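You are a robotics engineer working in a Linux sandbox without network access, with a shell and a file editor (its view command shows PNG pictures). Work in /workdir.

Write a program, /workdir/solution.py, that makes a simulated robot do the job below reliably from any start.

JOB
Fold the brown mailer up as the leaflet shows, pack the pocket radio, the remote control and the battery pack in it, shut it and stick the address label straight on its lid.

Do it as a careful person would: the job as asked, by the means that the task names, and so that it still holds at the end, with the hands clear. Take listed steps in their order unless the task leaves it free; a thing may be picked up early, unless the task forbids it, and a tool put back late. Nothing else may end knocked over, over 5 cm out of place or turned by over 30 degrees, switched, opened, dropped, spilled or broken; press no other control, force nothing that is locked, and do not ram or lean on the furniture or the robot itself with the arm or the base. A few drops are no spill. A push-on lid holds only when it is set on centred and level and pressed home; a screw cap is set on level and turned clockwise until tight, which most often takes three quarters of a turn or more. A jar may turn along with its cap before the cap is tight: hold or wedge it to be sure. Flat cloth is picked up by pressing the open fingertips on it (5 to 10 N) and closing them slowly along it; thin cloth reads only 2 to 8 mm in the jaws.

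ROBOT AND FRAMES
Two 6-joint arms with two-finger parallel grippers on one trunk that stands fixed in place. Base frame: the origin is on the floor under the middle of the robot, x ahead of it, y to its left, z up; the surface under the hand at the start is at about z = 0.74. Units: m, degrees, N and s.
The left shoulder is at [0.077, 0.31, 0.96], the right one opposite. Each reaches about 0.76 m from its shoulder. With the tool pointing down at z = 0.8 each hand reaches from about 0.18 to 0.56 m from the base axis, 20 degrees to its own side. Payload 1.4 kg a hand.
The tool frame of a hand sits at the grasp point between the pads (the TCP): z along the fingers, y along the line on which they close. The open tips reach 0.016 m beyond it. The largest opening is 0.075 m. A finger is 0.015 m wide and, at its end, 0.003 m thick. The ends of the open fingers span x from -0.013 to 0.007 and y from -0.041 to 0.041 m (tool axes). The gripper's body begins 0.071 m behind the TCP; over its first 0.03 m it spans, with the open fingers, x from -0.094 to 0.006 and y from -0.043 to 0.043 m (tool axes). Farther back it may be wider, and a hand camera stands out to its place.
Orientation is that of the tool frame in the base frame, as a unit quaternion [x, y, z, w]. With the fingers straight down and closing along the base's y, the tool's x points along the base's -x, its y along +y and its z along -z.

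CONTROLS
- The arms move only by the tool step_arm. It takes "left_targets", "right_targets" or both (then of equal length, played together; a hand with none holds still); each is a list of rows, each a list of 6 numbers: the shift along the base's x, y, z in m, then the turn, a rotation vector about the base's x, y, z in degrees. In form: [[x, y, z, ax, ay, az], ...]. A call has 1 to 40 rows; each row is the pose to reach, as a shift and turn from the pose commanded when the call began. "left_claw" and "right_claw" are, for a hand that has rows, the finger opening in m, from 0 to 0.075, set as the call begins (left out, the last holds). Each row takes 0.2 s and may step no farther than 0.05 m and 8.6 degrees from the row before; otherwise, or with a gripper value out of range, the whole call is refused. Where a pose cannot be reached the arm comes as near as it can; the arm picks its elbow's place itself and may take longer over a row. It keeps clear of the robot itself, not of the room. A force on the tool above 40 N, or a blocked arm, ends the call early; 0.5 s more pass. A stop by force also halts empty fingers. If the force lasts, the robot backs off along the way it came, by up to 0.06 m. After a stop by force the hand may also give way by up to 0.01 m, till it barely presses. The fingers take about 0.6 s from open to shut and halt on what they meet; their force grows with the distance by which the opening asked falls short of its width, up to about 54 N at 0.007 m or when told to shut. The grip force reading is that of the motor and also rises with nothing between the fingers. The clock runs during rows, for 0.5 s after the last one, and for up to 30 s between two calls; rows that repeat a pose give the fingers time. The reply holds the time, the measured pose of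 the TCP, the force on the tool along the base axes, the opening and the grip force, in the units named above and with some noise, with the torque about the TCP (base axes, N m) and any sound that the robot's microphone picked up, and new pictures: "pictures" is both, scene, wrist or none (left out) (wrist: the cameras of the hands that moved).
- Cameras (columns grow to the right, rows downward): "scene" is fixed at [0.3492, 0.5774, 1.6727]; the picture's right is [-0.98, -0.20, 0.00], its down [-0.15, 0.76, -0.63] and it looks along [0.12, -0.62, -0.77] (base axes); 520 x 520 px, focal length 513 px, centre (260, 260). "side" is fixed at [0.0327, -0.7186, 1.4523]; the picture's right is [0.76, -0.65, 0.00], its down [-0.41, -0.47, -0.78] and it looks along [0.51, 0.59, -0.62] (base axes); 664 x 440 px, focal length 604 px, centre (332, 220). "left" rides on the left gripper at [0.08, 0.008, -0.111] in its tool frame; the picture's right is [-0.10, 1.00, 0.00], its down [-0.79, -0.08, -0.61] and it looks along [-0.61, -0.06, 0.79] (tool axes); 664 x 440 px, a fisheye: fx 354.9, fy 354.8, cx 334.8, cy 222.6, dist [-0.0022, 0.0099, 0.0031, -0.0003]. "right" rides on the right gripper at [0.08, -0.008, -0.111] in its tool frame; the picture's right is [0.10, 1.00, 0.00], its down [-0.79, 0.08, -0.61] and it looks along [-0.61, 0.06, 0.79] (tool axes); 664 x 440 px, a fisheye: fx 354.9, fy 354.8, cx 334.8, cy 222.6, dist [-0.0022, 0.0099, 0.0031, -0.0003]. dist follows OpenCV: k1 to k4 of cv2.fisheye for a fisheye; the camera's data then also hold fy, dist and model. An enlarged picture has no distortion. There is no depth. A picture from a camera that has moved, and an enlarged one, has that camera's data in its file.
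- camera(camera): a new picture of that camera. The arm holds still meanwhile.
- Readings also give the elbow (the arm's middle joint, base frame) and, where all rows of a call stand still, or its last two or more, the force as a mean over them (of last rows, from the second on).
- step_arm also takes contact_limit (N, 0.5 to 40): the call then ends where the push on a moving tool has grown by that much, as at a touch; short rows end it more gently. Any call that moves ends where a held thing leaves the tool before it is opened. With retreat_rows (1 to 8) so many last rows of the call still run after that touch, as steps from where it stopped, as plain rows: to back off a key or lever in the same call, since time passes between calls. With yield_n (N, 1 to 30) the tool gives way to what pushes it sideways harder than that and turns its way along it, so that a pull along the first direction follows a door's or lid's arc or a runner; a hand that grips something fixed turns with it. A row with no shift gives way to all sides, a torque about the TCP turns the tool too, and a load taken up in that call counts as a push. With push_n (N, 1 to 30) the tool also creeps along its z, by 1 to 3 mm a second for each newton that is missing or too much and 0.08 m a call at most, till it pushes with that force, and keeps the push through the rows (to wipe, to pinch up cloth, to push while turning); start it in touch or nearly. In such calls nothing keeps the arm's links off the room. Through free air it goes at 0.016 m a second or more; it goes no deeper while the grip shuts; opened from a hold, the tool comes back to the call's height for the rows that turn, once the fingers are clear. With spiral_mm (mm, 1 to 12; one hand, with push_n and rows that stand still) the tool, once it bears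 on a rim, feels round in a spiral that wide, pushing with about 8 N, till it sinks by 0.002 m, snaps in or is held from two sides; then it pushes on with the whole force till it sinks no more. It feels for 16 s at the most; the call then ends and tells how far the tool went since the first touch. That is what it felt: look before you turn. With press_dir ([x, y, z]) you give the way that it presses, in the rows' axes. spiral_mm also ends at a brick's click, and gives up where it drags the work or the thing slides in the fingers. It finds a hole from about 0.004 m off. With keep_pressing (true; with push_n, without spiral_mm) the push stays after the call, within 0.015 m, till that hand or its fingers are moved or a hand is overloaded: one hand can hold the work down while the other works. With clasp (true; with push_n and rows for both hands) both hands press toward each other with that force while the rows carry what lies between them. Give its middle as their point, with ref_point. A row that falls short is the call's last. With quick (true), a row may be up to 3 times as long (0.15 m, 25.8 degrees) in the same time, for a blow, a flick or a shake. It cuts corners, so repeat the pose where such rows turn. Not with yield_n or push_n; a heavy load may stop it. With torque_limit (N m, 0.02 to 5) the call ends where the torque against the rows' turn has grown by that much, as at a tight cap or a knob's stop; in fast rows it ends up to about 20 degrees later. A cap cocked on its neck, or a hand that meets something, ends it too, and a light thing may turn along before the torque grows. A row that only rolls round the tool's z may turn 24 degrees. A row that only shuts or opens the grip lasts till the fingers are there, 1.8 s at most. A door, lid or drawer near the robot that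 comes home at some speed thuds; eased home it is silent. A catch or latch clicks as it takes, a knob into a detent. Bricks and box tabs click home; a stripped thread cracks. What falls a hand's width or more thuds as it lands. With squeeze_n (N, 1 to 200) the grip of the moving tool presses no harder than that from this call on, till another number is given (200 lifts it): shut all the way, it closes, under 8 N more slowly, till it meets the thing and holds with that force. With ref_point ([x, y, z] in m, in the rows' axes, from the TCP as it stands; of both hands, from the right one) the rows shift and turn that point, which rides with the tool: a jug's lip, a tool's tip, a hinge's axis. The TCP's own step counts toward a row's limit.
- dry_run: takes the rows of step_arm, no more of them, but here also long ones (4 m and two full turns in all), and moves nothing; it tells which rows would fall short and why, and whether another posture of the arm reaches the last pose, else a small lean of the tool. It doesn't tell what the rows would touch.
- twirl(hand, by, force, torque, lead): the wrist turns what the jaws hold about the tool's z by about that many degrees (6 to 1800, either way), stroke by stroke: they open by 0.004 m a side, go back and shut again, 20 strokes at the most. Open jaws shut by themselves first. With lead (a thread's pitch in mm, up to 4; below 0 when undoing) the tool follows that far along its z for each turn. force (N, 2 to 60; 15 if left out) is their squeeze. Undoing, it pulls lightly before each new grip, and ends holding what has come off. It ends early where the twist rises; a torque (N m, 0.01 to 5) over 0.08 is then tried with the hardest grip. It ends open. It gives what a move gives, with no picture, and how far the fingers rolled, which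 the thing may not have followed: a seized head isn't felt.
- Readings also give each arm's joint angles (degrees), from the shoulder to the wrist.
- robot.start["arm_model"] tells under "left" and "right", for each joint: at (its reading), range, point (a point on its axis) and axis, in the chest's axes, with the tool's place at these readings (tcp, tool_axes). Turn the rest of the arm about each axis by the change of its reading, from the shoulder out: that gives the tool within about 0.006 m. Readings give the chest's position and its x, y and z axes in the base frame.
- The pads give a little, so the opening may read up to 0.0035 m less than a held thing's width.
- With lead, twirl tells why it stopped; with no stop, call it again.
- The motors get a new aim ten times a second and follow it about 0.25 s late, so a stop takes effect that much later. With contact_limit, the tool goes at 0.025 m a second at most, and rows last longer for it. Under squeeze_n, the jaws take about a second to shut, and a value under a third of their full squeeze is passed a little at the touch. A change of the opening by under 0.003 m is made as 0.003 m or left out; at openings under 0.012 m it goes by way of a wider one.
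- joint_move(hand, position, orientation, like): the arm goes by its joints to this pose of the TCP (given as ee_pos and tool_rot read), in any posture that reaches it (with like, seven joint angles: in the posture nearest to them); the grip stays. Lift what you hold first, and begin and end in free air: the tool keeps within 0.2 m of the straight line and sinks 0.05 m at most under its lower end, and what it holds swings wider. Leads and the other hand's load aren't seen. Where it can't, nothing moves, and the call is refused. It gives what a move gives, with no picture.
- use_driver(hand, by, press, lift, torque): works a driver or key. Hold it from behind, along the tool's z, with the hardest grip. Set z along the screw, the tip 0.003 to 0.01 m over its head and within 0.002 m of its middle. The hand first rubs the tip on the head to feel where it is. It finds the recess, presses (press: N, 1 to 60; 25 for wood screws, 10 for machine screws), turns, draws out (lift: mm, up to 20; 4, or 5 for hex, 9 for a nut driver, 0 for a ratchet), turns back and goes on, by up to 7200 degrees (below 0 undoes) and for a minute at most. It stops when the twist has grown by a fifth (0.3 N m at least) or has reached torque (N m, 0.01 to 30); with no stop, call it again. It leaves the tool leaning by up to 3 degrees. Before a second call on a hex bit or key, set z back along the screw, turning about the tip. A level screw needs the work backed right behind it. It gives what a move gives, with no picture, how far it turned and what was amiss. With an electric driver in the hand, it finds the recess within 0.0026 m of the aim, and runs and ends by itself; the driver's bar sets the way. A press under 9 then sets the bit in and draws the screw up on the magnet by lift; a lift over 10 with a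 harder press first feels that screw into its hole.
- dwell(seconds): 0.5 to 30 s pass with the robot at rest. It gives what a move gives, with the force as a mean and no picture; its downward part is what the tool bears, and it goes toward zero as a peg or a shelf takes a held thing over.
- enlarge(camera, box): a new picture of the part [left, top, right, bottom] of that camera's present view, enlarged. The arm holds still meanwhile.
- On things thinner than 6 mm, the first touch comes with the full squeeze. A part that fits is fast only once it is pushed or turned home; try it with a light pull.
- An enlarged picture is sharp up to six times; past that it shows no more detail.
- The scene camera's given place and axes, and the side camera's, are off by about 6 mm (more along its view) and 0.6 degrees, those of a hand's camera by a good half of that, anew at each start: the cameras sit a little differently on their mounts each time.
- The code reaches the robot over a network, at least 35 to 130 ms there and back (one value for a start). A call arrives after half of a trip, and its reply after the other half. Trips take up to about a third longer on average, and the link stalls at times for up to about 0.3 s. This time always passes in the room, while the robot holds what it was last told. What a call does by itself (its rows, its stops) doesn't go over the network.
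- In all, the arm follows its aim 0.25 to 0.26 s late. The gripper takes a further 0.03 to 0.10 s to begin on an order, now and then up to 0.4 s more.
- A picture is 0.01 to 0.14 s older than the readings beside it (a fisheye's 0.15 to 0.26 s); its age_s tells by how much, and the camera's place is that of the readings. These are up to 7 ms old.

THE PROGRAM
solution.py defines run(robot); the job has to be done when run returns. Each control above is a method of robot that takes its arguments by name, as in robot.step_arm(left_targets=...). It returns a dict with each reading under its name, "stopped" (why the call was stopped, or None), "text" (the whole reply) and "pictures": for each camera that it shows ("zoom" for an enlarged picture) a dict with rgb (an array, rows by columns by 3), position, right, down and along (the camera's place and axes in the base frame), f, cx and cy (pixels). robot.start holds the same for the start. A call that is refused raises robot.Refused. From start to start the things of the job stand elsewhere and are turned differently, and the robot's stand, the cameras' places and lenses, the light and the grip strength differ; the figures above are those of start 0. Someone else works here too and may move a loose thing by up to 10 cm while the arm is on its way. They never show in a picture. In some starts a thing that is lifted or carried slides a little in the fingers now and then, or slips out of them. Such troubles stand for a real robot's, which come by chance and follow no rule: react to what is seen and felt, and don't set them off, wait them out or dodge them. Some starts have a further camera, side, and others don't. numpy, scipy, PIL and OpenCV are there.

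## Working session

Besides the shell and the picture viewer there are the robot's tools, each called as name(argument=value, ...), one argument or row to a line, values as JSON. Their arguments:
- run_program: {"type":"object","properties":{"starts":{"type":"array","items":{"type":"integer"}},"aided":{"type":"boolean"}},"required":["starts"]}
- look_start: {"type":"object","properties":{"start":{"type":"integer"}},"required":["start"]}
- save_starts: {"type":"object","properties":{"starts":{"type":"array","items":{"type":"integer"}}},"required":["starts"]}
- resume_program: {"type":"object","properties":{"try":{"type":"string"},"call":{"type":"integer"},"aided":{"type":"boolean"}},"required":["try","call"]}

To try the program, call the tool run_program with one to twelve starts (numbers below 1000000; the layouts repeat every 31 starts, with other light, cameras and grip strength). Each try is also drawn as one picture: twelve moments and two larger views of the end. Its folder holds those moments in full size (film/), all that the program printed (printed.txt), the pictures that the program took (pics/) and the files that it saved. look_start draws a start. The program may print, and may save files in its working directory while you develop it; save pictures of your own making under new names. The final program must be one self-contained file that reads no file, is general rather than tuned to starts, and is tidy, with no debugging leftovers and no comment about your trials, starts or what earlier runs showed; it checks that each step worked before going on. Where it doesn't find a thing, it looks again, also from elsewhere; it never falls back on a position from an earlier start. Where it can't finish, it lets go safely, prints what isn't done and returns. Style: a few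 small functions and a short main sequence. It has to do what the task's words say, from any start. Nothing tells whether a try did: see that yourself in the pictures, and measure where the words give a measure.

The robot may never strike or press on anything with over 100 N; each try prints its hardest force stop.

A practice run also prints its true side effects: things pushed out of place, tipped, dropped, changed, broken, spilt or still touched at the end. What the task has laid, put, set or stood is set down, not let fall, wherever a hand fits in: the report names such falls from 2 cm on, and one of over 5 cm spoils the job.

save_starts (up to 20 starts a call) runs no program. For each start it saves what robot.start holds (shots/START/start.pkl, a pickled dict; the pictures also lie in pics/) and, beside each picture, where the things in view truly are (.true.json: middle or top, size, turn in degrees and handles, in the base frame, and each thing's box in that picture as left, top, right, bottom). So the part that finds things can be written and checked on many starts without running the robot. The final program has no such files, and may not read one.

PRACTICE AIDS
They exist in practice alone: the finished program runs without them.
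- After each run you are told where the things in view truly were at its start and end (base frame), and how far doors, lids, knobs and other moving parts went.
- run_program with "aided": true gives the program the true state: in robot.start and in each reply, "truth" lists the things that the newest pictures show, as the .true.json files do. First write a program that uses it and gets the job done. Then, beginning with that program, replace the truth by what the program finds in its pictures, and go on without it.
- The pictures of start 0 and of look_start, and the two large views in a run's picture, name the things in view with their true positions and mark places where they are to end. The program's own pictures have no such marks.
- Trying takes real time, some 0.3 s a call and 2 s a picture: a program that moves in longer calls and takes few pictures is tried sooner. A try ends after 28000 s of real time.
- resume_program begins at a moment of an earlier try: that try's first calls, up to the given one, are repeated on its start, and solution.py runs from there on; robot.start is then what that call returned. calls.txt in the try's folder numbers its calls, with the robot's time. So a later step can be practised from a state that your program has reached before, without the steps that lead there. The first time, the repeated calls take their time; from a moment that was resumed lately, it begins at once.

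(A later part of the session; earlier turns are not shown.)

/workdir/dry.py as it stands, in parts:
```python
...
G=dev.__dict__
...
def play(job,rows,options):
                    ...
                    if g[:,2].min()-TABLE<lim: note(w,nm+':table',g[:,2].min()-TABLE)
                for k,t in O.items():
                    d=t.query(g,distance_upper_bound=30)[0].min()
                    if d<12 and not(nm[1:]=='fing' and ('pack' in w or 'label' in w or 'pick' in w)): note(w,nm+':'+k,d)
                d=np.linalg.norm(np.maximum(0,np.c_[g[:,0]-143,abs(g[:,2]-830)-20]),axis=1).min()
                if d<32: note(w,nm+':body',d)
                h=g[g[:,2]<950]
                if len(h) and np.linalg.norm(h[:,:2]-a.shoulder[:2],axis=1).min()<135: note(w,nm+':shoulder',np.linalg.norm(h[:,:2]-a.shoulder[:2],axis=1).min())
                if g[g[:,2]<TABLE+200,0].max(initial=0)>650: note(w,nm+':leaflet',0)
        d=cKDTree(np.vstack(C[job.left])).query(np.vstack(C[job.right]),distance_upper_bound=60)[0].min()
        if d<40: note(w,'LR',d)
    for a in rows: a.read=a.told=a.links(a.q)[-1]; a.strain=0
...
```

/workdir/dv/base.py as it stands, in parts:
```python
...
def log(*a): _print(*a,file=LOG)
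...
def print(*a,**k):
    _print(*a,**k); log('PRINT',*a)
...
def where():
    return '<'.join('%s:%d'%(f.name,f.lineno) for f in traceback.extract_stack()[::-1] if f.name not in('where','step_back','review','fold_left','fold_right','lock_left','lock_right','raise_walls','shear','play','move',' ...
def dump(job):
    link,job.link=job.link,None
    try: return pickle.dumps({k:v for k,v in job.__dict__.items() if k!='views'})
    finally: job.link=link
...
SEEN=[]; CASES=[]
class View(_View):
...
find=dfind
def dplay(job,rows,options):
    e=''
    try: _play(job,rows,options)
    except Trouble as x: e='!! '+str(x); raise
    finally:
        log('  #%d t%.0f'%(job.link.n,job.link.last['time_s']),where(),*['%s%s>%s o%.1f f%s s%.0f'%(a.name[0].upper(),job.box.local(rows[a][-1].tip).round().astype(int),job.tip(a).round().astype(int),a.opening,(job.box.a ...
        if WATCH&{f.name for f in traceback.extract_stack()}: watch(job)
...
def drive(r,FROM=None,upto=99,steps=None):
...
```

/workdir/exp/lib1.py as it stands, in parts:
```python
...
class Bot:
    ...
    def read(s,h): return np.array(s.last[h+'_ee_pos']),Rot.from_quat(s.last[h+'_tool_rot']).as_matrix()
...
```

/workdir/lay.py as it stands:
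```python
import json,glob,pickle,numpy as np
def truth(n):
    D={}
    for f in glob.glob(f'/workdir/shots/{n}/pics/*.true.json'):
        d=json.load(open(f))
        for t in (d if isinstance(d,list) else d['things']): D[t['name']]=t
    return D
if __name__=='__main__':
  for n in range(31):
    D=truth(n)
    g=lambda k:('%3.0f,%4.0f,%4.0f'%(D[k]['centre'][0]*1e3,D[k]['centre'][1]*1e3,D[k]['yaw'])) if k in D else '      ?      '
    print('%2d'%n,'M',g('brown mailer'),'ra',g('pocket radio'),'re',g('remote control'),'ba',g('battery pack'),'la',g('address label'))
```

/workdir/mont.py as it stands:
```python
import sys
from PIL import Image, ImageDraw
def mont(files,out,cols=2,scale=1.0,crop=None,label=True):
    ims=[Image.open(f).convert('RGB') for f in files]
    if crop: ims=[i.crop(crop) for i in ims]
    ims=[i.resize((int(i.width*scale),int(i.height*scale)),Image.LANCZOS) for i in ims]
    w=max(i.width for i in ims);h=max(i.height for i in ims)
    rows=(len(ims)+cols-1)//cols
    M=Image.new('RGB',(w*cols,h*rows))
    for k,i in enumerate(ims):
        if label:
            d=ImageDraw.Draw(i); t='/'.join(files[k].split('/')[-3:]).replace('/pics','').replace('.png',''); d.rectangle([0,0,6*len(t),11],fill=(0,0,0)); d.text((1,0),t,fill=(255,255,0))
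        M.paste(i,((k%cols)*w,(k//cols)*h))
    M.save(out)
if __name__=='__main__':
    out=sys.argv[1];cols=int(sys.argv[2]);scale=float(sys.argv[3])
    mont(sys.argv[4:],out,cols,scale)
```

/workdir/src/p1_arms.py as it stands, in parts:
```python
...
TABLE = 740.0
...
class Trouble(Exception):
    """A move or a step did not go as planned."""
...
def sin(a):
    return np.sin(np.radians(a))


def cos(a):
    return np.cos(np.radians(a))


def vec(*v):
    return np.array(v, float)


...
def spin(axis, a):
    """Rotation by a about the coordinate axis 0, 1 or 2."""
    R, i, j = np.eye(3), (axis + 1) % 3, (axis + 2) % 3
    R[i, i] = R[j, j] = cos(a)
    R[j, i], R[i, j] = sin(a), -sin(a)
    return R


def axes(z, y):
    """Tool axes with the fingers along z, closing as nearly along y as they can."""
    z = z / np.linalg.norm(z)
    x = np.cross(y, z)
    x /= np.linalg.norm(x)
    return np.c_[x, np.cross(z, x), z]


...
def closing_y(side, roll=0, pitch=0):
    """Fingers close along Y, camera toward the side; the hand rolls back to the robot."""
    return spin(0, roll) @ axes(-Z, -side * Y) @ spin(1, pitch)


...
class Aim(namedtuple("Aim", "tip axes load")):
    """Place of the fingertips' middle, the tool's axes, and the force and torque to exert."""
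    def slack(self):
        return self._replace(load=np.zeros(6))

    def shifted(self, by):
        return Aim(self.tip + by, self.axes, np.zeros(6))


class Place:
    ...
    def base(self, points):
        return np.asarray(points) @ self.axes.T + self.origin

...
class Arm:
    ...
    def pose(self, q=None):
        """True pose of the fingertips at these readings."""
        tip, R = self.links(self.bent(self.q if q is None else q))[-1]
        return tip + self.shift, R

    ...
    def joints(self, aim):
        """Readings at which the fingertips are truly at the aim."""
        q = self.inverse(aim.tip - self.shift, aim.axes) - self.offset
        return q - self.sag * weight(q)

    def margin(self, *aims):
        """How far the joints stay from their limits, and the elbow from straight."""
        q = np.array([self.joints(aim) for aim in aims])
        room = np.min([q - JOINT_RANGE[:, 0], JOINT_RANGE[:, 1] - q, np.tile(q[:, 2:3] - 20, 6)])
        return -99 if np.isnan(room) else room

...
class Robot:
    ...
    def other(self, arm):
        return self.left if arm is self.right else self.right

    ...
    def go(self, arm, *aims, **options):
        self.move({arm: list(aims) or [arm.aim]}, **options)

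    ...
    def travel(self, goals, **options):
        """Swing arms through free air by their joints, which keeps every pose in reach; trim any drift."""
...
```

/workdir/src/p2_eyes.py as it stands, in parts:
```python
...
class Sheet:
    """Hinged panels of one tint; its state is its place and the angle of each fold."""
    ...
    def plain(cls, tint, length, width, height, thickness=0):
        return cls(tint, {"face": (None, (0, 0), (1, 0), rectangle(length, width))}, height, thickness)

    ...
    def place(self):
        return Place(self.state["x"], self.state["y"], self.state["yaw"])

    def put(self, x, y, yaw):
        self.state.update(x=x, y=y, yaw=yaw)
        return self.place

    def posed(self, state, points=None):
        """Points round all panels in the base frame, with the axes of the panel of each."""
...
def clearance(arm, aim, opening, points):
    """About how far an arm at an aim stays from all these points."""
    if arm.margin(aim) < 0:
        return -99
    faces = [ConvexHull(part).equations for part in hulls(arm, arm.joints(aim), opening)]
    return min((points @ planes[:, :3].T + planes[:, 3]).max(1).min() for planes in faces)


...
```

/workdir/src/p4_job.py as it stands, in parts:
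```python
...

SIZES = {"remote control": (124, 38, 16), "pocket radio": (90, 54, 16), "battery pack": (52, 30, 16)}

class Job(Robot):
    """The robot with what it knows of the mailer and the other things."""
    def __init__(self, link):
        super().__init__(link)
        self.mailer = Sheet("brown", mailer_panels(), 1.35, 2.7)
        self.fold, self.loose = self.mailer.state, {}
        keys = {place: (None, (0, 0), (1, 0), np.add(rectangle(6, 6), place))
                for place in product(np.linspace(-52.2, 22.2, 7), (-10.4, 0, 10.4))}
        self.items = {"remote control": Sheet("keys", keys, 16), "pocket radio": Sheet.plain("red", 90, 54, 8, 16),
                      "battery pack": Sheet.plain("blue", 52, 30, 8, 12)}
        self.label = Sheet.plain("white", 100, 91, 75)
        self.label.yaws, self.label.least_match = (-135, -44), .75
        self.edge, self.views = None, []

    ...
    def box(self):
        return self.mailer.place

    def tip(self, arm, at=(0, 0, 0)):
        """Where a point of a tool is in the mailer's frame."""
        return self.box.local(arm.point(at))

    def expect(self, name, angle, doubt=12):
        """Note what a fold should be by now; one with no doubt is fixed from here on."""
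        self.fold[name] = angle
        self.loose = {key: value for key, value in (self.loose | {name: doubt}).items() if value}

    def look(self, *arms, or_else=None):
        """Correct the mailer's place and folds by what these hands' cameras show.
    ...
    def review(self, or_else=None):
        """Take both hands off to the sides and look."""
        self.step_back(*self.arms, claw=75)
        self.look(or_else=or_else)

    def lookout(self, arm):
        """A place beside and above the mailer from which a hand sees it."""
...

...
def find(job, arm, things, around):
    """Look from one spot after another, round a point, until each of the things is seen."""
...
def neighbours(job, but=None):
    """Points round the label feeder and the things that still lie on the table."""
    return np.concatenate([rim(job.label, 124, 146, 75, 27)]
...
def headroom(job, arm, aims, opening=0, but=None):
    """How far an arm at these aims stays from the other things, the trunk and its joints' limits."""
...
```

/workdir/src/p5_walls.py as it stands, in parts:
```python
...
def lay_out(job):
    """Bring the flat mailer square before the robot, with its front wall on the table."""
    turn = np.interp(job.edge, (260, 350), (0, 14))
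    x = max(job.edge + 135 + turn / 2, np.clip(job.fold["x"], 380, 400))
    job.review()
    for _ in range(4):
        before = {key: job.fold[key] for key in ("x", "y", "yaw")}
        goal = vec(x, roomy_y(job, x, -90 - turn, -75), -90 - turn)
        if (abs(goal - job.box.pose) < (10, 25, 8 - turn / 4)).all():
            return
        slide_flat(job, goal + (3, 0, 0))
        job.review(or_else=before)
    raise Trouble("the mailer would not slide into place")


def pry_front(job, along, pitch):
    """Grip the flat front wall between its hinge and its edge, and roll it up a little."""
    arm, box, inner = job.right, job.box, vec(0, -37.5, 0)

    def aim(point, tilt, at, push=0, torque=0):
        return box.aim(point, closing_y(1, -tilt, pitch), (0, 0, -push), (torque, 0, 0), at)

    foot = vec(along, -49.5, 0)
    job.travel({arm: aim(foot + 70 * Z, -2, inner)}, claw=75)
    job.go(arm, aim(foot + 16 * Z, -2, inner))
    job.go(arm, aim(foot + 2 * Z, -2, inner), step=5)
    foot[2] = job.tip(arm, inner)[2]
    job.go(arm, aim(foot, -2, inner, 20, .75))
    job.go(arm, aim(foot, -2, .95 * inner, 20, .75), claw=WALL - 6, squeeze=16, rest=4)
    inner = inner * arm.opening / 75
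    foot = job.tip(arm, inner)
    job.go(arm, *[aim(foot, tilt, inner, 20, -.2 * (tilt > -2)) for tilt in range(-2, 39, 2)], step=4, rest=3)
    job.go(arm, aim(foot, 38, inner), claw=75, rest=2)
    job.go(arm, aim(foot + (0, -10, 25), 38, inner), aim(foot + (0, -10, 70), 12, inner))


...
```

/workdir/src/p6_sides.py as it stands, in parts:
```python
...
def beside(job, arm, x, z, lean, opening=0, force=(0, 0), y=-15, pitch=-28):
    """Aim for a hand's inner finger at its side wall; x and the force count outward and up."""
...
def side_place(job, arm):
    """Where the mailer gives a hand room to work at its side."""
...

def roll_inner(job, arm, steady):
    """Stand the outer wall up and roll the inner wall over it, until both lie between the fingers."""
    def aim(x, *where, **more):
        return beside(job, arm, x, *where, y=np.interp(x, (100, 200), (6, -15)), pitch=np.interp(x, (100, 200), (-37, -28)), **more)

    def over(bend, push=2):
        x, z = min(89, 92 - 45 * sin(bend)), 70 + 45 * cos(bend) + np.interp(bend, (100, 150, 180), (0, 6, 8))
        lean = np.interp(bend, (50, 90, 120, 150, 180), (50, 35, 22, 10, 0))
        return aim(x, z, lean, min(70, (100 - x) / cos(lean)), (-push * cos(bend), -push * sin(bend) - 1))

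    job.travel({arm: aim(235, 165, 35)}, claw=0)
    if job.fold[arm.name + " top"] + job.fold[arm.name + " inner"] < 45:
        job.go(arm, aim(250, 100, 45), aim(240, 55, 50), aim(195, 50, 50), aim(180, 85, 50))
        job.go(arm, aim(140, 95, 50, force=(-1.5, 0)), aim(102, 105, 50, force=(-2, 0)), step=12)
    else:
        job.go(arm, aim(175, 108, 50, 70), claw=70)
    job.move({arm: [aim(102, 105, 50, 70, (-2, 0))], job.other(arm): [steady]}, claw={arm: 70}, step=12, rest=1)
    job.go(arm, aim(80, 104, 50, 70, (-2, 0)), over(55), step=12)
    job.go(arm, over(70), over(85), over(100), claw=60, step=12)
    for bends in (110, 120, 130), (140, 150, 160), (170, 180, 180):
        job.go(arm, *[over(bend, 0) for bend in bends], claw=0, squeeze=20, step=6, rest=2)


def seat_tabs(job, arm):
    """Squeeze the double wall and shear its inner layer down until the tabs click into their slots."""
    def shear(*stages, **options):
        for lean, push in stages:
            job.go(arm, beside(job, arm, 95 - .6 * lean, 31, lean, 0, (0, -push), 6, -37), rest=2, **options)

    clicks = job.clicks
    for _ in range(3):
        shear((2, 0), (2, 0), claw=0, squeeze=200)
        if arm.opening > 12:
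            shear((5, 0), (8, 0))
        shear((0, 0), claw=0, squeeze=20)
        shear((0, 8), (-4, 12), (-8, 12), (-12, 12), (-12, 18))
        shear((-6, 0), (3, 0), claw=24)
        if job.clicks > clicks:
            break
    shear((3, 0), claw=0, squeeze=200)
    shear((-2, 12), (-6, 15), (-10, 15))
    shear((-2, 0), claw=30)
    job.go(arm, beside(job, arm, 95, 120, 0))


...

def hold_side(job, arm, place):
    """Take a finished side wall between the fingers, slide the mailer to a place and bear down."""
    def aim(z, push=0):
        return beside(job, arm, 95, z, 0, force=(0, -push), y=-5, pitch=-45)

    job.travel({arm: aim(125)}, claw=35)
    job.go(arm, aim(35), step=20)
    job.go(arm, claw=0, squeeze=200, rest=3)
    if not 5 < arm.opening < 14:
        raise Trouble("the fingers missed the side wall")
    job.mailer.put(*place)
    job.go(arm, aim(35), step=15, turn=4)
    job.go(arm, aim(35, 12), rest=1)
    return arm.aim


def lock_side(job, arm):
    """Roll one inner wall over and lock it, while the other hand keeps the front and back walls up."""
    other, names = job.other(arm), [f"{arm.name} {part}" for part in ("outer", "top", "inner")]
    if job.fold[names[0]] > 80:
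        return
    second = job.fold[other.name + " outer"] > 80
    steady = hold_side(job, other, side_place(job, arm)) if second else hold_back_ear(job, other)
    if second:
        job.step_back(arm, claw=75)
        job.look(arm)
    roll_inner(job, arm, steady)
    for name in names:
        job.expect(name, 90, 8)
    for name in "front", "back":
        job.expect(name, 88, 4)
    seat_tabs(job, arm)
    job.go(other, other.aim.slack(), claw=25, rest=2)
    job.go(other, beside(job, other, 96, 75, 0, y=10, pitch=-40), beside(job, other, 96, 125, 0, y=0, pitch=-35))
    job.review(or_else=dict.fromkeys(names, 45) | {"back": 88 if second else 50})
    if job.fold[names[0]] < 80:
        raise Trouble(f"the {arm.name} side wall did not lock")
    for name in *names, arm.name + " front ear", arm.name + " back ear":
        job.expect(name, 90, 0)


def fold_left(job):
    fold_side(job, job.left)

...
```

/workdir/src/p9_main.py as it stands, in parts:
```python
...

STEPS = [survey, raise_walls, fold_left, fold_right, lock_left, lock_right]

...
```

```bash
cd /workdir; python3 - <<'E'
s=open('src/p6_sides.py').read()
s=s.replace('''    job.go(other, other.aim.slack(), claw=25, rest=2)
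    job.go(other, beside(job, other, 96, 75, 0, y=10, pitch=-40), beside(job, other, 96, 125, 0, y=0, pitch=-35))
''','''    leave_side(job, other)
''')
s=s.replace('''def lock_side(job, arm):''','''def leave_side(job, arm):
    job.go(arm, arm.aim.slack(), claw=25, rest=2)
    job.go(arm, arm.aim.shifted(30 * Z - job.box.axes @ Y * 10), beside(job, arm, 96, 125, 0, y=-5, pitch=-38))


def lock_side(job, arm):''')
open('src/p6_sides.py','w').write(s)
s=open('src/p4_job.py').read()
s=s.replace('SIZES = {"remote control": (124, 38, 16), "pocket radio": (90, 54, 16),','SIZES = {"pocket radio": (90, 54, 16), "remote control": (124, 38, 16),')
s=s.replace('''        self.items = {"remote control": Sheet("keys", keys, 16), "pocket radio": Sheet.plain("red", 90, 54, 8, 16),''','''        self.items = {"pocket radio": Sheet.plain("red", 90, 54, 8, 16), "remote control": Sheet("keys", keys, 16),''')
open('src/p4_job.py','w').write(s)
s=open('src/p9_main.py').read()
s=s.replace("lock_left, lock_right]","lock_left, lock_right, pack]")
open('src/p9_main.py','w').write(s)
E
cat > src/p7_pack.py <<'E'


# ---------------------------------------------------------------- packing

def shift_box(job, place):
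    """Pull the folded mailer to a place by one of its side walls, unless it lies there."""
    for _ in range(3):
        if (abs(job.box.pose - place) < (9, 12, 4)).all():
            return
        arm, before = job.left if place[1] > job.fold["y"] else job.right, dict(job.fold)
        hold_side(job, arm, place)
        leave_side(job, arm)
        job.review(or_else={key: before[key] for key in ("x", "y", "yaw")})
    raise Trouble("the mailer would not slide into place")


def best_grasp(job, name):
    """The handiest way to take a thing: its clearance, the aim, the width held and the hand's pitch."""
    thing, (length, width, _), arm = job.items[name], SIZES[name], job.left
    card, found = job.mailer.posed(job.fold)[0], []
    for roll, pitch, turn in product((0, 7, -7), (-25, -15, -35), (0, 90, 180)):
        across = length if turn == 90 else width
        aim = thing.place.aim(Z * (1 - 6 * sin(pitch) + (across / 2 + 9) * sin(abs(roll))), spin(2, turn) @ closing_y(-1, roll, pitch))
        aims = aim, aim.shifted(55 * Z)
        if across < 60 and arm.margin(*aims) > 2:
            room = min(headroom(job, arm, aims, across + 18, name), *[clearance(arm, a, across + 18, card) for a in aims])
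            found.append((min(room, 10), aim, across, pitch))
            if room >= 10:
                break
    return max(found, key=lambda grasp: grasp[0], default=(-99, None, 0, 0))


def packing_place(job):
    """Where the mailer leaves room to pick the things up, turned so that the wrist clears its lid."""
    now, others = job.box.pose, neighbours(job)

    def merit(pose):
        job.mailer.put(*pose)
        gap = np.linalg.norm(job.mailer.posed(job.fold)[0][:, None] - others, axis=2).min()
        rooms = [best_grasp(job, name)[0] for name in job.items]
        room = headroom(job, job.right, [beside(job, job.right, 95, 35, 0, y=-5, pitch=-45)], 35)
        return min(gap - 8, room, 10) + rooms[0] + min(rooms) + 4 * (pose is now) - abs(pose[1] + 25) / 50

    places = [vec(max(395, job.edge + 100), y, -64) for y in range(25, -130, -25)]
    best = max(places + [now] * (abs(now - places[0]) < (15, 160, 6)).all().item(), key=merit)
    job.mailer.put(*now)
    return best


def pick(job, name):
    """Take a thing off the table; returns the width held and the hand's pitch."""
    arm, thing = job.left, job.items[name]
    room, aim, across, pitch = best_grasp(job, name)
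    if room < 0:
        raise Trouble(f"no way to take the {name}")
    job.travel({arm: aim.shifted(max(55, arm.aim.tip[2] - TABLE) * Z)}, claw=across + 18)
    job.go(arm, aim.shifted(24 * Z), rest=1)
    job.view = View(job, arm)
    job.go(arm, aim, step=5)
    job.go(arm, claw=0, squeeze=40, rest=3)
    if not across - 6 < arm.opening < across + 3:
        raise Trouble(f"the fingers missed the {name}")
    job.go(arm, aim.shifted(28 * Z), claw=across - 8, step=12)
    return across, pitch


def stow(job, name, across, pitch):
    """Carry what the left hand holds low round the lid's wing, and set it on the pile in the mailer."""
    arm, level = job.left, 3 + 16 * (len(SIZES) - len(job.items))

    def aim(*point):
        return job.box.aim(point, closing_y(-1, 8, pitch))

    def check():
        if arm.opening < across - 6:
            raise Trouble(f"the {name} slipped from the fingers")

    x, y, _ = job.tip(arm)
    if y > 0 and x > -235:
        job.go(arm, arm.aim.shifted(job.box.axes @ X * (-235 - x)), step=20)
    job.travel({arm: aim(-215, 5, 45)})
    job.look(job.right)
    check()
    job.go(arm, aim(-180, 0, 100), aim(-15, -5, 100), aim(0, 3, 80), step=25)
    check()
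    low = level + 2 - 6 * sin(pitch) + across / 2 * sin(8) + 5 * (level < 10)
    job.go(arm, aim(0, 6, low + 15), step=12)
    job.go(arm, aim(0, 6, low), step=5, rest=1)
    job.go(arm, claw=across + 6, rest=3)
    job.go(arm, aim(0, 4, 75), aim(-10, -10, 115), step=15)
    job.view = View(job, arm)
    job.go(arm, aim(-150, -30, 130))


def pack(job):
    for name, thing in list(job.items.items()):
        find(job, job.left, {name: thing}, thing.place.pose[:2])
        shift_box(job, packing_place(job))
        stow(job, name, *pick(job, name))
        del job.items[name]
        job.review()
E
cat > dryfix.py <<'E'
def _shut(job,a,st):
    if 'pick' in st: return job.held
    return 60 if 'pry_front' in st else 0 if 'press' in st else 8.5 if {'seat_tabs','hold_side','roll_inner'}&set(st) else 2
Job.shut_on=_shut
_bg=best_grasp
def _bg2(job,name):
    r=_bg(job,name); job.held=r[2]; return r
G['best_grasp']=_bg2
_stow=stow
def _stow2(job,name,across,pitch):
    job.left.opening=across; return _stow(job,name,across,pitch)
G['stow']=_stow2
def _skip(job):
    job.edge=EDGE; job.mailer.put(max(395,EDGE+75),28,-90)
    for n in job.mailer.panels:
        if n not in('base','lid','flap') and 'wing' not in n: job.fold[n]=90
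    job.fold['lid']=2
    for a in job.arms: a.aim=job.lookout(a); a.q=a.joints(a.aim)
    job.calls=-20
if '-late' in sys.argv: sys.argv.remove('-late'); STEPS[:6]=[_skip]
E
sed -i "s/if a!='-pose'\]/if a not in('-pose','-late')]/" dr; time ./dr -late -pose 2>&1 | cut -c1-220
```

```text
0 [395  28 -90]2 [395  28 -90] [395 -25 -64]
4 [395  28 -90] [395 -25 -64]
6 [395  28 -90] [395 -75 -64]
8 [395  28 -90] [395 -25 -64]
10 [395  28 -90]12 [395  28 -90] [395 -50 -64]
14 [395  28 -90]16 [395  28 -90] [395 -25 -64]
18 [395  28 -90] [395 -25 -64]
20 [421  28 -90]22 [395  28 -90] [395 -25 -64]
24 [395  28 -90] [395 -25 -64]
26 [395  28 -90] [395 -25 -64]
28 [395  28 -90] [395 -25 -64]
30 [395  28 -90] [395 -25 -64]
calls 33 rows 317
1 [395  28 -90] [395 -25 -64]
3 [395  28 -90]5 [395  28 -90]7 [395  28 -90] [395 -25 -64]
9 [395  28 -90]11 [395  28 -90] [395 -25 -64]
13 [395  28 -90]15 [395  28 -90] [395 -25 -64]
17 [427  28 -90]19 [395  28 -90] [395 -25 -64]
21 [395  28 -90] [395 -25 -64]
23 [395  28 -90] [395 -25 -64]
25 [395  28 -90] [395 -25 -64]
27 [395  28 -90] [395 -25 -64]
29 [395  28 -90] [395 -25 -64]
calls 31 rows 327
stow:81<pack:99 lhand:left wing n14 10:1 2:2 | lfing:left wing n5 2:1 10:2 | lhand:body n3 26:11 1:27 | lhand:shoulder n4 26:88 27:106
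stow:88<pack:99 lhand:front n30 2:4 28:4 | lhand:lid n9 4:7 2:8 | larm:flap n2 17:7 20:8
stow:89<pack:99 lhand:front n30 2:4 28:4 | lhand:lid n1 4:8 | larm:flap n2 17:7 20:8
pack TROUBLE the left arm can't reach [594. n1 0:0 | TROUBLE the left arm can't reach [559. n1 10:0 | TROUBLE the left arm can't reach [545. n1 14:0 | TROUBLE the left arm can't reach [535. n2 20:0 9:0 | TROUBLE the left
stow:87<pack:99 lhand:lid n23 4:7 2:8 | larm:flap n2 17:9 20:10
pick:57<pack:99 lfing:leaflet n2 2:0 25:0 | lhand:leaflet n2 2:0 25:0 | lfing:shoulder n1 26:135
pick:59<pack:99 lfing:leaflet n2 2:0 25:0 | lhand:leaflet n2 2:0 25:0 | lfing:shoulder n1 26:135
pick:60<pack:99 lfing:leaflet n2 2:0 25:0 | lhand:leaflet n2 2:0 25:0
pick:63<pack:99 lfing:leaflet n2 2:0 25:0 | lhand:leaflet n2 2:0 25:0
stow:80<pack:99 lfing:leaflet n1 2:0 | lhand:leaflet n1 2:0
stow:90<pack:99 lhand:lid n1 4:8 | larm:flap n1 17:10
pick:56<pack:99 l margin n1 11:2
real	0m26.376s
user	0m46.520s
sys	0m1.017s
```

```bash
cd /workdir; python3 - <<'E'
from lay import truth
import json,glob
for n in (2,25,0,10,26):
    D=truth(n); print(n,{k[:12]:([round(c*1e3) for c in v['centre']],v.get('yaw')) for k,v in D.items() if 'mailer ' not in k})
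E
python3 mont.py v/a.png 2 0.9 shots/2/pics/000_scene.png shots/25/pics/000_scene.png
```

```text
2 {'brown mailer': ([409, -117, 741], -87.0), 'pocket radio': ([410, 188, 748], -93.0), 'remote contr': ([496, 210, 748], -99.0), 'battery pack': ([588, 146, 748], -115.0), 'address labe': ([504, -500, 815], -99.0)}
25 {'brown mailer': ([397, 40, 741], -98.0), 'pocket radio': ([418, 331, 748], -92.0), 'remote contr': ([498, 332, 748], -75.0), 'battery pack': ([587, 335, 748], -108.0), 'address labe': ([505, -324, 815], -126.0), 'label feeder': ([535, -346, 777], -126.0), 'duster': ([545, -572, 761], None)}
0 {'brown mailer': ([453, -140, 741], -129.0), 'pocket radio': ([407, 209, 748], -94.0), 'remote contr': ([486, 251, 748], -89.0), 'battery pack': ([594, 232, 748], -75.0), 'address labe': ([534, -466, 815], -98.0)}
10 {'brown mailer': ([421, -69, 741], -112.0), 'pocket radio': ([367, 249, 748], -88.0), 'remote contr': ([514, 334, 748], -117.0), 'battery pack': ([559, 215, 748], -98.0), 'address labe': ([522, -373, 815], -107.0), 'label feeder': ([558, -384, 777], -107.0)}
26 {'brown mailer': ([391, 7, 741], -97.0), 'pocket radio': ([257, 347, 748], -107.0), 'remote contr': ([347, 388, 748], -81.0), 'battery pack': ([497, 361, 748], -68.0), 'address labe': ([422, -282, 815], -114.0), 'label feeder': ([457, -297, 777], -114.0), 'duster': ([445, -522, 761], None)}
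```

View /workdir/v/a.png

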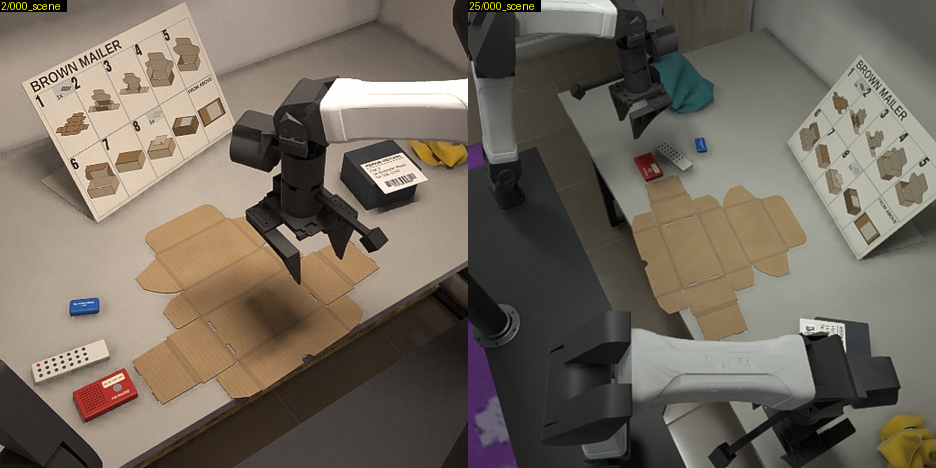

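```bash
cd /workdir; sed -i "s/.max(initial=0)>650: note/.max(initial=0)>max(650,D['brown mailer']['centre'][0]*1e3+300): note/" dry.py
python3 - <<'E'
s=open('src/p7_pack.py').read()
s=s.replace("(0, 7, -7), (-25, -15, -35)","(0, 7, -7), (-15, -25, -35)")
s=s.replace("aims = aim, aim.shifted(55 * Z)","aims = aim, aim.shifted(50 * Z)")
s=s.replace("job.edge + 100","job.edge + 110")
s=s.replace("job.travel({arm: aim.shifted(max(55, arm.aim.tip[2] - TABLE) * Z)}, claw=across + 18)","job.travel({arm: aim.shifted(50 * Z)}, claw=across + 18)")
s=s.replace('''    if y > 0 and x > -235:
        job.go(arm, arm.aim.shifted(job.box.axes @ X * (-235 - x)), step=20)
    job.travel({arm: aim(-215, 5, 45)})
    job.look(job.right)
    check()
    job.go(arm, aim(-180, 0, 100), aim(-15, -5, 100), aim(0, 3, 80), step=25)
''','''    if y > 30:
        job.go(arm, arm.aim.shifted(job.box.axes @ X * min(0, -255 - x)), step=25)
        job.travel({arm: aim(-255, 45, 40)})
    job.travel({arm: aim(-232, -3, 45)})
    job.look(job.right)
    check()
    job.go(arm, aim(-185, -5, 100), aim(-15, -5, 100), aim(0, 3, 80), step=25)
''')
s=s.replace("low = level + 2 - 6 * sin(pitch) + across / 2 * sin(8) + 5 * (level < 10)","low = max(level + 3 - 6 * sin(pitch) + across / 2 * sin(8), 87 - 76 * cos(pitch))")
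s=s.replace('''        find(job, job.left, {name: thing}, thing.place.pose[:2])
        shift_box(job, packing_place(job))
''','''        shift_box(job, packing_place(job))
        find(job, job.left, {name: thing}, thing.place.pose[:2])
''')
open('src/p7_pack.py','w').write(s)
E
time ./dr -late 2>&1 | cut -c1-220
```

```text
calls 36 rows 308
calls 36 rows 323
stow:88<pack:100 lhand:lid n9 4:7 2:8 | larm:flap n2 17:7 20:8
stow:89<pack:100 lhand:lid n8 4:7 2:8 | larm:flap n2 17:6 20:7
stow:90<pack:100 lhand:lid n4 4:7 12:8 | larm:flap n2 17:6 20:7
stow:91<pack:100 lhand:lid n1 4:8 | larm:flap n2 20:7 17:7
pick:56<pack:100 lhand:shoulder n1 26:120
stow:81<pack:100 lhand:shoulder n3 26:94 27:115 | lhand:body n1 26:28
stow:80<pack:100 l margin n1 7:-4 | q n1 7:6
real	0m28.448s
user	0m50.534s
sys	0m0.983s
```

```bash
cd /workdir; python3 - <<'E'
s=open('src/p7_pack.py').read()
s=s.replace('''    job.travel({arm: aim.shifted(50 * Z)}, claw=across + 18)
''','''    for above in aim.shifted(140 * Z), aim.shifted(50 * Z):
        if arm.margin(above) > 2:
            job.travel({arm: above}, claw=across + 18)
''')
s=s.replace('''    x, y, _ = job.tip(arm)
    if y > 30:
        job.go(arm, arm.aim.shifted(job.box.axes @ X * min(0, -255 - x)), step=25)
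        job.travel({arm: aim(-255, 45, 40)})
    job.travel({arm: aim(-232, -3, 45)})
''','''    (x, y, _), gate = job.tip(arm), aim(-232, -3, 45)
    turns = np.linspace(arm.joints(arm.aim), arm.joints(gate), 5)
    for point, q in zip(((min(x, -255), y, 40), (-255, min(y, 45), 40)), turns[1:]):
        job.travel({arm: Aim(job.box.base(point), arm.pose(q)[1], np.zeros(6))})
    job.travel({arm: gate})
''')
open('src/p7_pack.py','w').write(s)
E
./dr -late 2>&1 | cut -c1-220
cat > dv/w.py <<'E'
def attempt(job,step,_a=attempt):
    return step(job)
def fix(job): job.items={n:job.items[n] for n in SIZES}
def run(r): drive(r,FROM='117',steps=[fix,pack])
E
./b w
```

```text
calls 39 rows 313
calls 39 rows 329
stow:90<pack:102 lhand:lid n9 4:7 2:8 | larm:flap n2 17:7 20:8
stow:91<pack:102 lhand:lid n8 4:7 2:8 | larm:flap n2 17:6 20:7
stow:92<pack:102 lhand:lid n4 4:7 12:8 | larm:flap n2 17:6 20:7
stow:93<pack:102 lhand:lid n1 4:8 | larm:flap n2 20:7 17:7
pick:58<pack:102 l margin n1 14:2
stow:83<pack:102 lhand:shoulder n2 26:90 27:127 | lhand:body n1 26:29
stow:84<pack:102 lhand:shoulder n2 21:132 26:133
1599 solution.py
```

```bash
cd /workdir; cat >> dryfix.py <<'E'
if '-g' in sys.argv:
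    sys.argv.remove('-g'); _pick=pick
    def _pick2(job,name):
        room,aim,across,pitch=_bg(job,name); t=job.items[name].place
        print(N,name[:6],t.pose,'room',round(room),'pitch',pitch,'cam',(t.axes.T@aim.axes[:,0]).round(2),'box',job.box.pose,job.left.joints(aim).round()); return _pick(job,name)
    G['pick']=_pick2
E
python3 dry.py 26 27 14 0 -late -g -none
```

```text
26 pocket [ 257.  347. -107.] room 10 pitch -15 cam [ 0.97 -0.   -0.26] box [395. -25. -64.] [-12.   9. 154.   9. 103.  60.]
26 remote [347. 388. -81.] room 10 pitch -15 cam [-0.97 -0.   -0.26] box [395. -25. -64.] [-18.  27. 126.  29.  75. -99.]
26 batter [497. 361. -68.] room 10 pitch -15 cam [-0.97 -0.   -0.26] box [395. -25. -64.] [ -8.  49.  86.  42.  75. -76.]
27 pocket [ 297.  339. -110.] room 10 pitch -15 cam [ 0.97 -0.   -0.26] box [395. -25. -64.] [ -8.  15. 145.  12. 103.  61.]
27 remote [382. 385. -90.] room 10 pitch -15 cam [-0.97 -0.   -0.26] box [395. -25. -64.] [ -15.   32.  116.   35.   76. -106.]
27 batter [446. 337. -91.] room 10 pitch -15 cam [-0.97 -0.   -0.26] box [395. -25. -64.] [ -6.  41. 101.  40.  75. -97.]
14 pocket [334. 216. -82.] room 10 pitch -15 cam [-0.97 -0.   -0.26] box [395. -25. -64.] [ 16.  23. 133.  18.  76. -65.]
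14 remote [ 462.  275. -116.] room 10 pitch -15 cam [ 0.97 -0.   -0.26] box [395. -25. -64.] [  4.  41. 100.  33. 104.  67.]
14 batter [545. 192. -96.] room 10 pitch -15 cam [-0.97 -0.   -0.26] box [395. -25. -64.] [ 12.  62.  59.  57.  75. -84.]
0 pocket [407. 209. -94.] room 10 pitch -25 cam [-0.91  0.   -0.42] box [410. -25. -64.] [  9.  35. 113.  30.  65. -85.]
0 remote [486. 251. -89.] room 10 pitch -15 cam [-0.97  0.   -0.26] box [410. -25. -64.] [  6.  47.  89.  42.  75. -83.]
0 batter [594. 232. -75.] room 10 pitch -15 cam [-0.   -0.97 -0.26] box [410. -25. -64.] [ 7. 70. 44. 52. 96. 22.]
calls 38 rows 322
```

```bash
cd /workdir; python3 - <<'E'
s=open('src/p7_pack.py').read()
a=s.index("    (x, y, _), gate"); b=s.index("    job.look(job.right)")
s=s[:a]+'''    y, gate = job.tip(arm)[1], aim(-232, -3, 45)
    turn = arm.joints(gate) - arm.q
    if y > 20 or abs(turn[5]) > 70:
        job.travel({arm: Aim(job.box.base((-290, np.clip(y, 130, 220), 40)), arm.pose(arm.q + turn / 10)[1], np.zeros(6))})
        job.travel({arm: aim(-290, 130, 40)})
        job.go(arm, aim(-260, 40, 40))
    job.travel({arm: gate})
'''+s[b:]
open('src/p7_pack.py','w').write(s)
E
./dr -late 2>&1 | cut -c1-220; ./b w
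```

```text
calls 42 rows 326
calls 42 rows 339
stow:92<pack:104 lhand:lid n9 4:7 2:8 | larm:flap n2 17:7 20:8
stow:93<pack:104 lhand:lid n8 4:7 2:8 | larm:flap n2 17:6 20:7
stow:94<pack:104 lhand:lid n4 4:7 12:8 | larm:flap n2 17:6 20:7
stow:95<pack:104 lhand:lid n1 4:8 | larm:flap n2 20:7 17:7
pick:58<pack:104 l margin n1 14:2
pack TROUBLE the left arm can't reach [466. n1 7:0
1601 solution.py
```

```bash
cd /workdir; sed -i 's|arm.q + turn / 10|arm.q + turn / 4|; s|arm.margin(\*aims) > 2:|arm.margin(*aims) > 4:|' src/p7_pack.py; ./dr -late 2>&1 | cut -c1-220; ./b w
```

```text
calls 42 rows 326
calls 42 rows 339
stow:92<pack:104 lhand:lid n9 4:7 2:8 | larm:flap n2 17:7 20:8
stow:93<pack:104 lhand:lid n8 4:7 2:8 | larm:flap n2 17:6 20:7
stow:94<pack:104 lhand:lid n4 4:7 12:8 | larm:flap n2 17:6 20:7
stow:95<pack:104 lhand:lid n1 4:8 | larm:flap n2 20:7 17:7
pick:58<pack:104 l margin n1 14:2
1601 solution.py
```

resume_program(
  try="runs/117_start14",
  call=336,
  aided=true,
)

```text
start 14: the program ran to its end; ended at 533 s after 34 calls; force stops 0; side effects: ml radio is still touched; picture: runs/118_start14/film.png
truly, at the start (base frame, m): brown mailer middle [0.376, -0.081, 0.741], turned -82.0 degrees; pocket radio middle [0.334, 0.216, 0.748], turned -82.0 degrees; brown mailer inside top [0.38, -0.08, 0.743], turned -82.0 degrees; remote control middle [0.462, 0.275, 0.748], turned -116.0 degrees; battery pack middle [0.545, 0.192, 0.748], turned -96.0 degrees; address label middle [0.449, -0.428, 0.815], turned -71.0 degrees; brown mailer front wall middle [0.289, -0.093, 0.741], turned to 0.0 degrees (shut 90.0, open 0.0); brown mailer right front ear middle [0.306, -0.21, 0.741], turned to -0.0 degrees (shut 90.0, open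 0.0); brown mailer right outer wall middle [0.393, -0.212, 0.741], turned to -0.0 degrees (shut 90.0, open 0.0); brown mailer left front ear middle [0.274, 0.025, 0.741], turned to -0.0 degrees (shut 90.0, open 0.0); brown mailer right wall top middle [0.398, -0.249, 0.741], turned to 0.0 degrees (shut 90.0, open 0.0); brown mailer back wall middle [0.463, -0.069, 0.741], turned to -0.0 degrees (shut 90.0, open 0.0); brown mailer left outer wall middle [0.358, 0.05, 0.741], turned to -0.0 degrees (shut 90.0, open 0.0); brown mailer right back ear middle [0.477, -0.187, 0.741], turned to 0.0 degrees (shut 90.0, open 0.0); brown mailer right inner wall middle [0.403, -0.286, 0.741], turned to 0.0 degrees (shut 90.0, open 0.0); brown mailer left wall top middle [0.353, 0.087, 0.741], turned to 0.0 degrees (shut 90.0, open 0.0)
truly, at the end (base frame, m): brown mailer middle [0.388, -0.027, 0.741], turned -64.0 degrees; pocket radio middle [0.281, 0.179, 0.791], turned -64.0 degrees; brown mailer inside top [0.392, -0.025, 0.743], turned -64.0 degrees; remote control middle [0.462, 0.275, 0.748], turned -116.0 degrees; battery pack middle [0.545, 0.192, 0.748], turned -96.0 degrees; address label middle [0.449, -0.428, 0.815], turned -71.0 degrees; brown mailer left outer wall middle [0.345, 0.062, 0.776], turned to 89.6 degrees (shut 90.0, open 0.0); brown mailer left wall top middle [0.347, 0.059, 0.81], turned to 86.6 degrees (shut 90.0, open 0.0); brown mailer left inner wall middle [0.348, 0.056, 0.776], turned to 92.8 degrees (shut 90.0, open 0.0); brown mailer left lid wing middle [0.385, 0.096, 0.862], turned to 0.8 degrees (shut 90.0, open 0.0); brown mailer right wall top middle [0.429, -0.112, 0.81], turned to 86.2 degrees (shut 90.0, open 0.0); brown mailer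 right lid wing middle [0.482, -0.106, 0.862], turned to 0.1 degrees (shut 90.0, open 0.0); brown mailer right front ear middle [0.402, -0.126, 0.774], turned to 89.5 degrees (shut 90.0, open 0.0); brown mailer right outer wall middle [0.431, -0.115, 0.776], turned to 89.6 degrees (shut 90.0, open 0.0); brown mailer right inner wall middle [0.427, -0.109, 0.777], turned to 93.1 degrees (shut 90.0, open 0.0); brown mailer right back ear middle [0.456, -0.099, 0.774], turned to 89.5 degrees (shut 90.0, open 0.0)
truly, parts that move: brown mailer front wall turns from 90 (shut) to 0 (open) degrees: 0 at the start, 0 to 92.6 on the way, 89.2 at the end; brown mailer right front ear turns from 90 (shut) to 0 (open) degrees: -0 at the start, -0 to 90 on the way, 89.5 at the end; brown mailer right outer wall turns from 90 (shut) to 0 (open) degrees: -0 at the start, -0 to 90.4 on the way, 89.6 at the end; brown mailer left front ear turns from 90 (shut) to 0 (open) degrees: -0 at the start, -0 to 90 on the way, 89.5 at the end; brown mailer right wall top turns from 90 (shut) to 0 (open) degrees: 0 at the start, 0 to 99.4 on the way, 86.2 at the end; brown mailer back wall turns from 90 (shut) to 0 (open) degrees: -0 at the start, -0 to 89.4 on the way, 89.4 at the end; brown mailer left outer wall turns from 90 (shut) to 0 (open) degrees: -0 at the start, -0 to 90.4 on the way, 89.6 at the end; brown mailer right back ear turns from 90 (shut) to 0 (open) degrees: 0 at the start, 0 to 90.7 on the way, 89.5 at the end
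 line 1592, in drive
    log('STEP',k,step.__name__); attempt(job,step)
                                 ~~~~~~~^^^^^^^^^^
  File "solution.py", line 1599, in attempt
    return step(job)
  File "solution.py", line 1459, in pack
    stow(job, name, *pick(job, name))
    ~~~~^^^^^^^^^^^^^^^^^^^^^^^^^^^^^
  File "solution.py", line 1442, in stow
    job.look(job.right)
    ~~~~~~~~^^^^^^^^^^^
  File "solution.py", line 1543, in dlook
    job.link.truth={}; SEEN.clear(); before=dump(job); b=dict(job.fold); t=time.process_time(); err=None
                                            ~~~~^^^^^
  File "solution.py", line 1535, in dump
    try: return pickle.dumps({k:v for k,v in job.__dict__.items() if k!='views'})
                ~~~~~~~~~~~~^^^^^^^^^^^^^^^^^^^^^^^^^^^^^^^^^^^^^^^^^^^^^^^^^^^^^
_pickle.PicklingError: Can't pickle <class '<run_path>.View'>: import of module '<run_path>' failed
```

```bash
cd /workdir; W=120 ./lg 118_start14; ./lg 118_start14 336 372 | grep '#' | grep -v LOOK | cut -c1-120
```

```text
STEP 6 fix
MARK 7 call 337 t 487.5 real 0 pics 0
STEP 7 pack
LOOK 0 #347 shift_box:1368<pack:1457 m0.89 [395. -25. -64.] > [384.5 -31.8 -65.] err [0.5 0.2 -0.] fr=89>99(?) ba=92>92(
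LOOK 1 #357 shift_box:1368<pack:1457 m0.90 [395. -25. -64.] > [388.4 -27.1 -64.4] err [0.4 -0.1 -0.4] fr=99>99(?) ba=92>
FIND 2 1 pocket radio [337.7 217.4 -83.1] [3.7 1.4 -1.1]
Traceback (most recent call last):
_pickle.PicklingError: Can't pickle <class '<run_path>.View'>: import of module '<run_path>' failed

 #338 t490 hold_side:1302 R[95 -5 125]>[96 -7 126] o35.0 f[0 0 0] s3 
 #339 t492 hold_side:1303 R[95 -5 35]>[96 -6 37] o35.0 f[0 1 -2] s2 
 #340 t493 hold_side:1304 R[95 -5 35]>[95 -6 36] o8.7 f[0 0 -1] s1 
 #341 t495 hold_side:1308 R[95 -5 35]>[95 -4 37] o8.7 f[0 1 -1] s3 
 #342 t496 hold_side:1309 R[95 -5 35]>[94 -6 33] o8.7 f[0 -2 -11] s15 
 #343 t498 leave_side:1314 R[95 -5 35]>[96 -8 26] o24.6 f[0 -5 8] s3 
 #344 t499 leave_side:1315 R[96 -5 125]>[96 -3 125] o24.6 f[0 -1 1] s4 
 #345 t501 shift_box:1368 L[-190 35 150]>[-189 35 149] o74.8 f[-1 0 1] s3 R[165 -101 150]>[167 -101 150] o74.8 f[-1 0 -1
 #348 t505 hold_side:1302 L[-95 -5 125]>[-95 -5 124] o34.7 f[0 0 0] s4 
 #349 t506 hold_side:1303 L[-95 -5 35]>[-94 -7 34] o34.7 f[0 0 0] s2 
 #350 t508 hold_side:1304 L[-95 -5 35]>[-95 -6 33] o8.7 f[0 0 0] s3 
 #351 t509 hold_side:1308 L[-95 -5 35]>[-94 -4 33] o8.7 f[0 0 0] s4 
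 #352 t510 hold_side:1309 L[-95 -5 35]>[-95 -6 31] o8.7 f[0 0 -11] s13 
 #353 t512 leave_side:1314 L[-95 -5 35]>[-96 -6 28] o24.6 f[-1 -1 3] s2 
 #354 t513 leave_side:1315 L[-96 -5 125]>[-98 -4 125] o24.6 f[0 -1 1] s4 
 #355 t516 shift_box:1368 L[-190 35 150]>[-191 37 151] o75.0 f[0 0 0] s4 R[165 -101 150]>[167 -100 150] o74.8 f[-1 0 -1]
 #358 t518 find:807 L[-265 24 178]>[-265 25 179] o75.0 f[0 0 0] s2 
 #360 t522 pick:1413 L[-242 60 143]>[-242 60 143] o72.0 f[0 0 0] s2 
 #361 t523 pick:1413 L[-242 60 53]>[-243 60 51] o72.0 f[0 0 1] s2 
 #362 t524 pick:1414 L[-242 60 27]>[-244 59 23] o72.0 f[-1 -1 4] s2 
 #364 t526 pick:1416 L[-242 60 3]>[-244 60 1] o72.0 f[0 0 1] s1 
 #365 t528 pick:1417 L[-242 60 3]>[-244 59 0] o53.5 f[0 0 1] s4 
 #366 t529 pick:1420 L[-242 60 31]>[-244 59 28] o53.5 f[0 0 2] s2 
 #367 t530 stow:1438 L[-290 130 40]>[-292 131 38] o53.5 f[0 0 1] s2 
 #368 t531 stow:1439 L[-290 130 40]>[-291 128 38] o53.5 f[0 0 2] s5 
 #369 t532 stow:1440 L[-260 40 40]>[-260 39 40] o53.5 f[0 1 -1] s3 
 #370 t533 stow:1441 L[-232 -3 45]>[-235 -5 44] o53.5 f[0 0 0] s4 
```

```bash
cd /workdir; python3 - <<'E'
s=open('src/p7_pack.py').read()
s=s.replace("    job.view = View(job, arm)\n    job.go(arm, aim, step=5)","    job.views = [View(job, arm)]; keep(job)\n    job.go(arm, aim, step=5)")
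s=s.replace("    job.view = View(job, arm)\n","    job.views = [View(job, arm)]; keep(job)\n")
s=s.replace("hold_side(job, arm, place)\n","hold_side(job, arm, place, 0)\n")
s=s.replace("    job.look(job.right)\n","    job.look(job.right)\n    job.views = [View(job, arm)]; keep(job)\n")
open('src/p7_pack.py','w').write(s)
s=open('src/p6_sides.py').read()
s=s.replace("def hold_side(job, arm, place):","def hold_side(job, arm, place, push):")
s=s.replace('''    def aim(z, push=0):
        return beside(job, arm, 95, z, 0, force=(0, -push), y=-5, pitch=-45)''','''    def aim(z, down=0):
        return beside(job, arm, 95, z, 0, force=(0, -down), y=-5, pitch=-45)''')
s=s.replace('''    job.go(arm, aim(35), step=15, turn=4)
    job.go(arm, aim(35, 12), rest=1)
''','''    job.go(arm, aim(35), aim(35, push), step=15, turn=4, rest=1)
''')
s=s.replace("hold_side(job, other, side_place(job, arm))","hold_side(job, other, side_place(job, arm), 12)")
s=s.replace('''    job.go(arm, arm.aim.slack(), claw=25, rest=2)
    job.go(arm, arm.aim.shifted(30''','''    job.go(arm, arm.aim.slack())
    job.go(arm, claw=25, rest=1)
    job.go(arm, arm.aim.shifted(30''')
s=s.replace('''    for name in *names, arm.name + " front ear", arm.name + " back ear":
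        job.expect(name, 90, 0)
''','''    for name in *names, arm.name + " front ear", arm.name + " back ear":
        job.expect(name, 90, 0)
    for name in "front", "back":
        job.expect(name, 89, 0)
    job.expect("lid", 2, 4)
''')
s=s.replace('''    for name in "front", "back":
        job.expect(name, 88, 4)
    seat_tabs''','''    if not second:
        job.expect("back", 88, 4)
    seat_tabs''')
s=s.replace(''' | {"back": 88 if second else 50})''',''' | ({} if second else {"back": 50}))''')
open('src/p6_sides.py','w').write(s)
s=open('dv/base.py').read()
s=s.replace("def dplay(","def keep(job):\n    CASES.append(dict(job=dump(job),seen=SEEN[-1:],truth=copy.deepcopy(job.link.truth),where=where())); log('KEEP',len(CASES)-1,where())\ndef dplay(")
open('dv/base.py','w').write(s)
E
echo "G['keep']=lambda job:None" >> dryfix.py
cat > dv/w.py <<'E'
def attempt(job,step,_a=attempt):
    return step(job)
def fix(job):
    job.items={n:job.items[n] for n in SIZES}; job.expect('front',89,0); job.expect('back',89,0); job.expect('lid',2,4)
def run(r): drive(r,FROM='117',steps=[fix,pack])
E
./b w
```

```text
1608 solution.py
```

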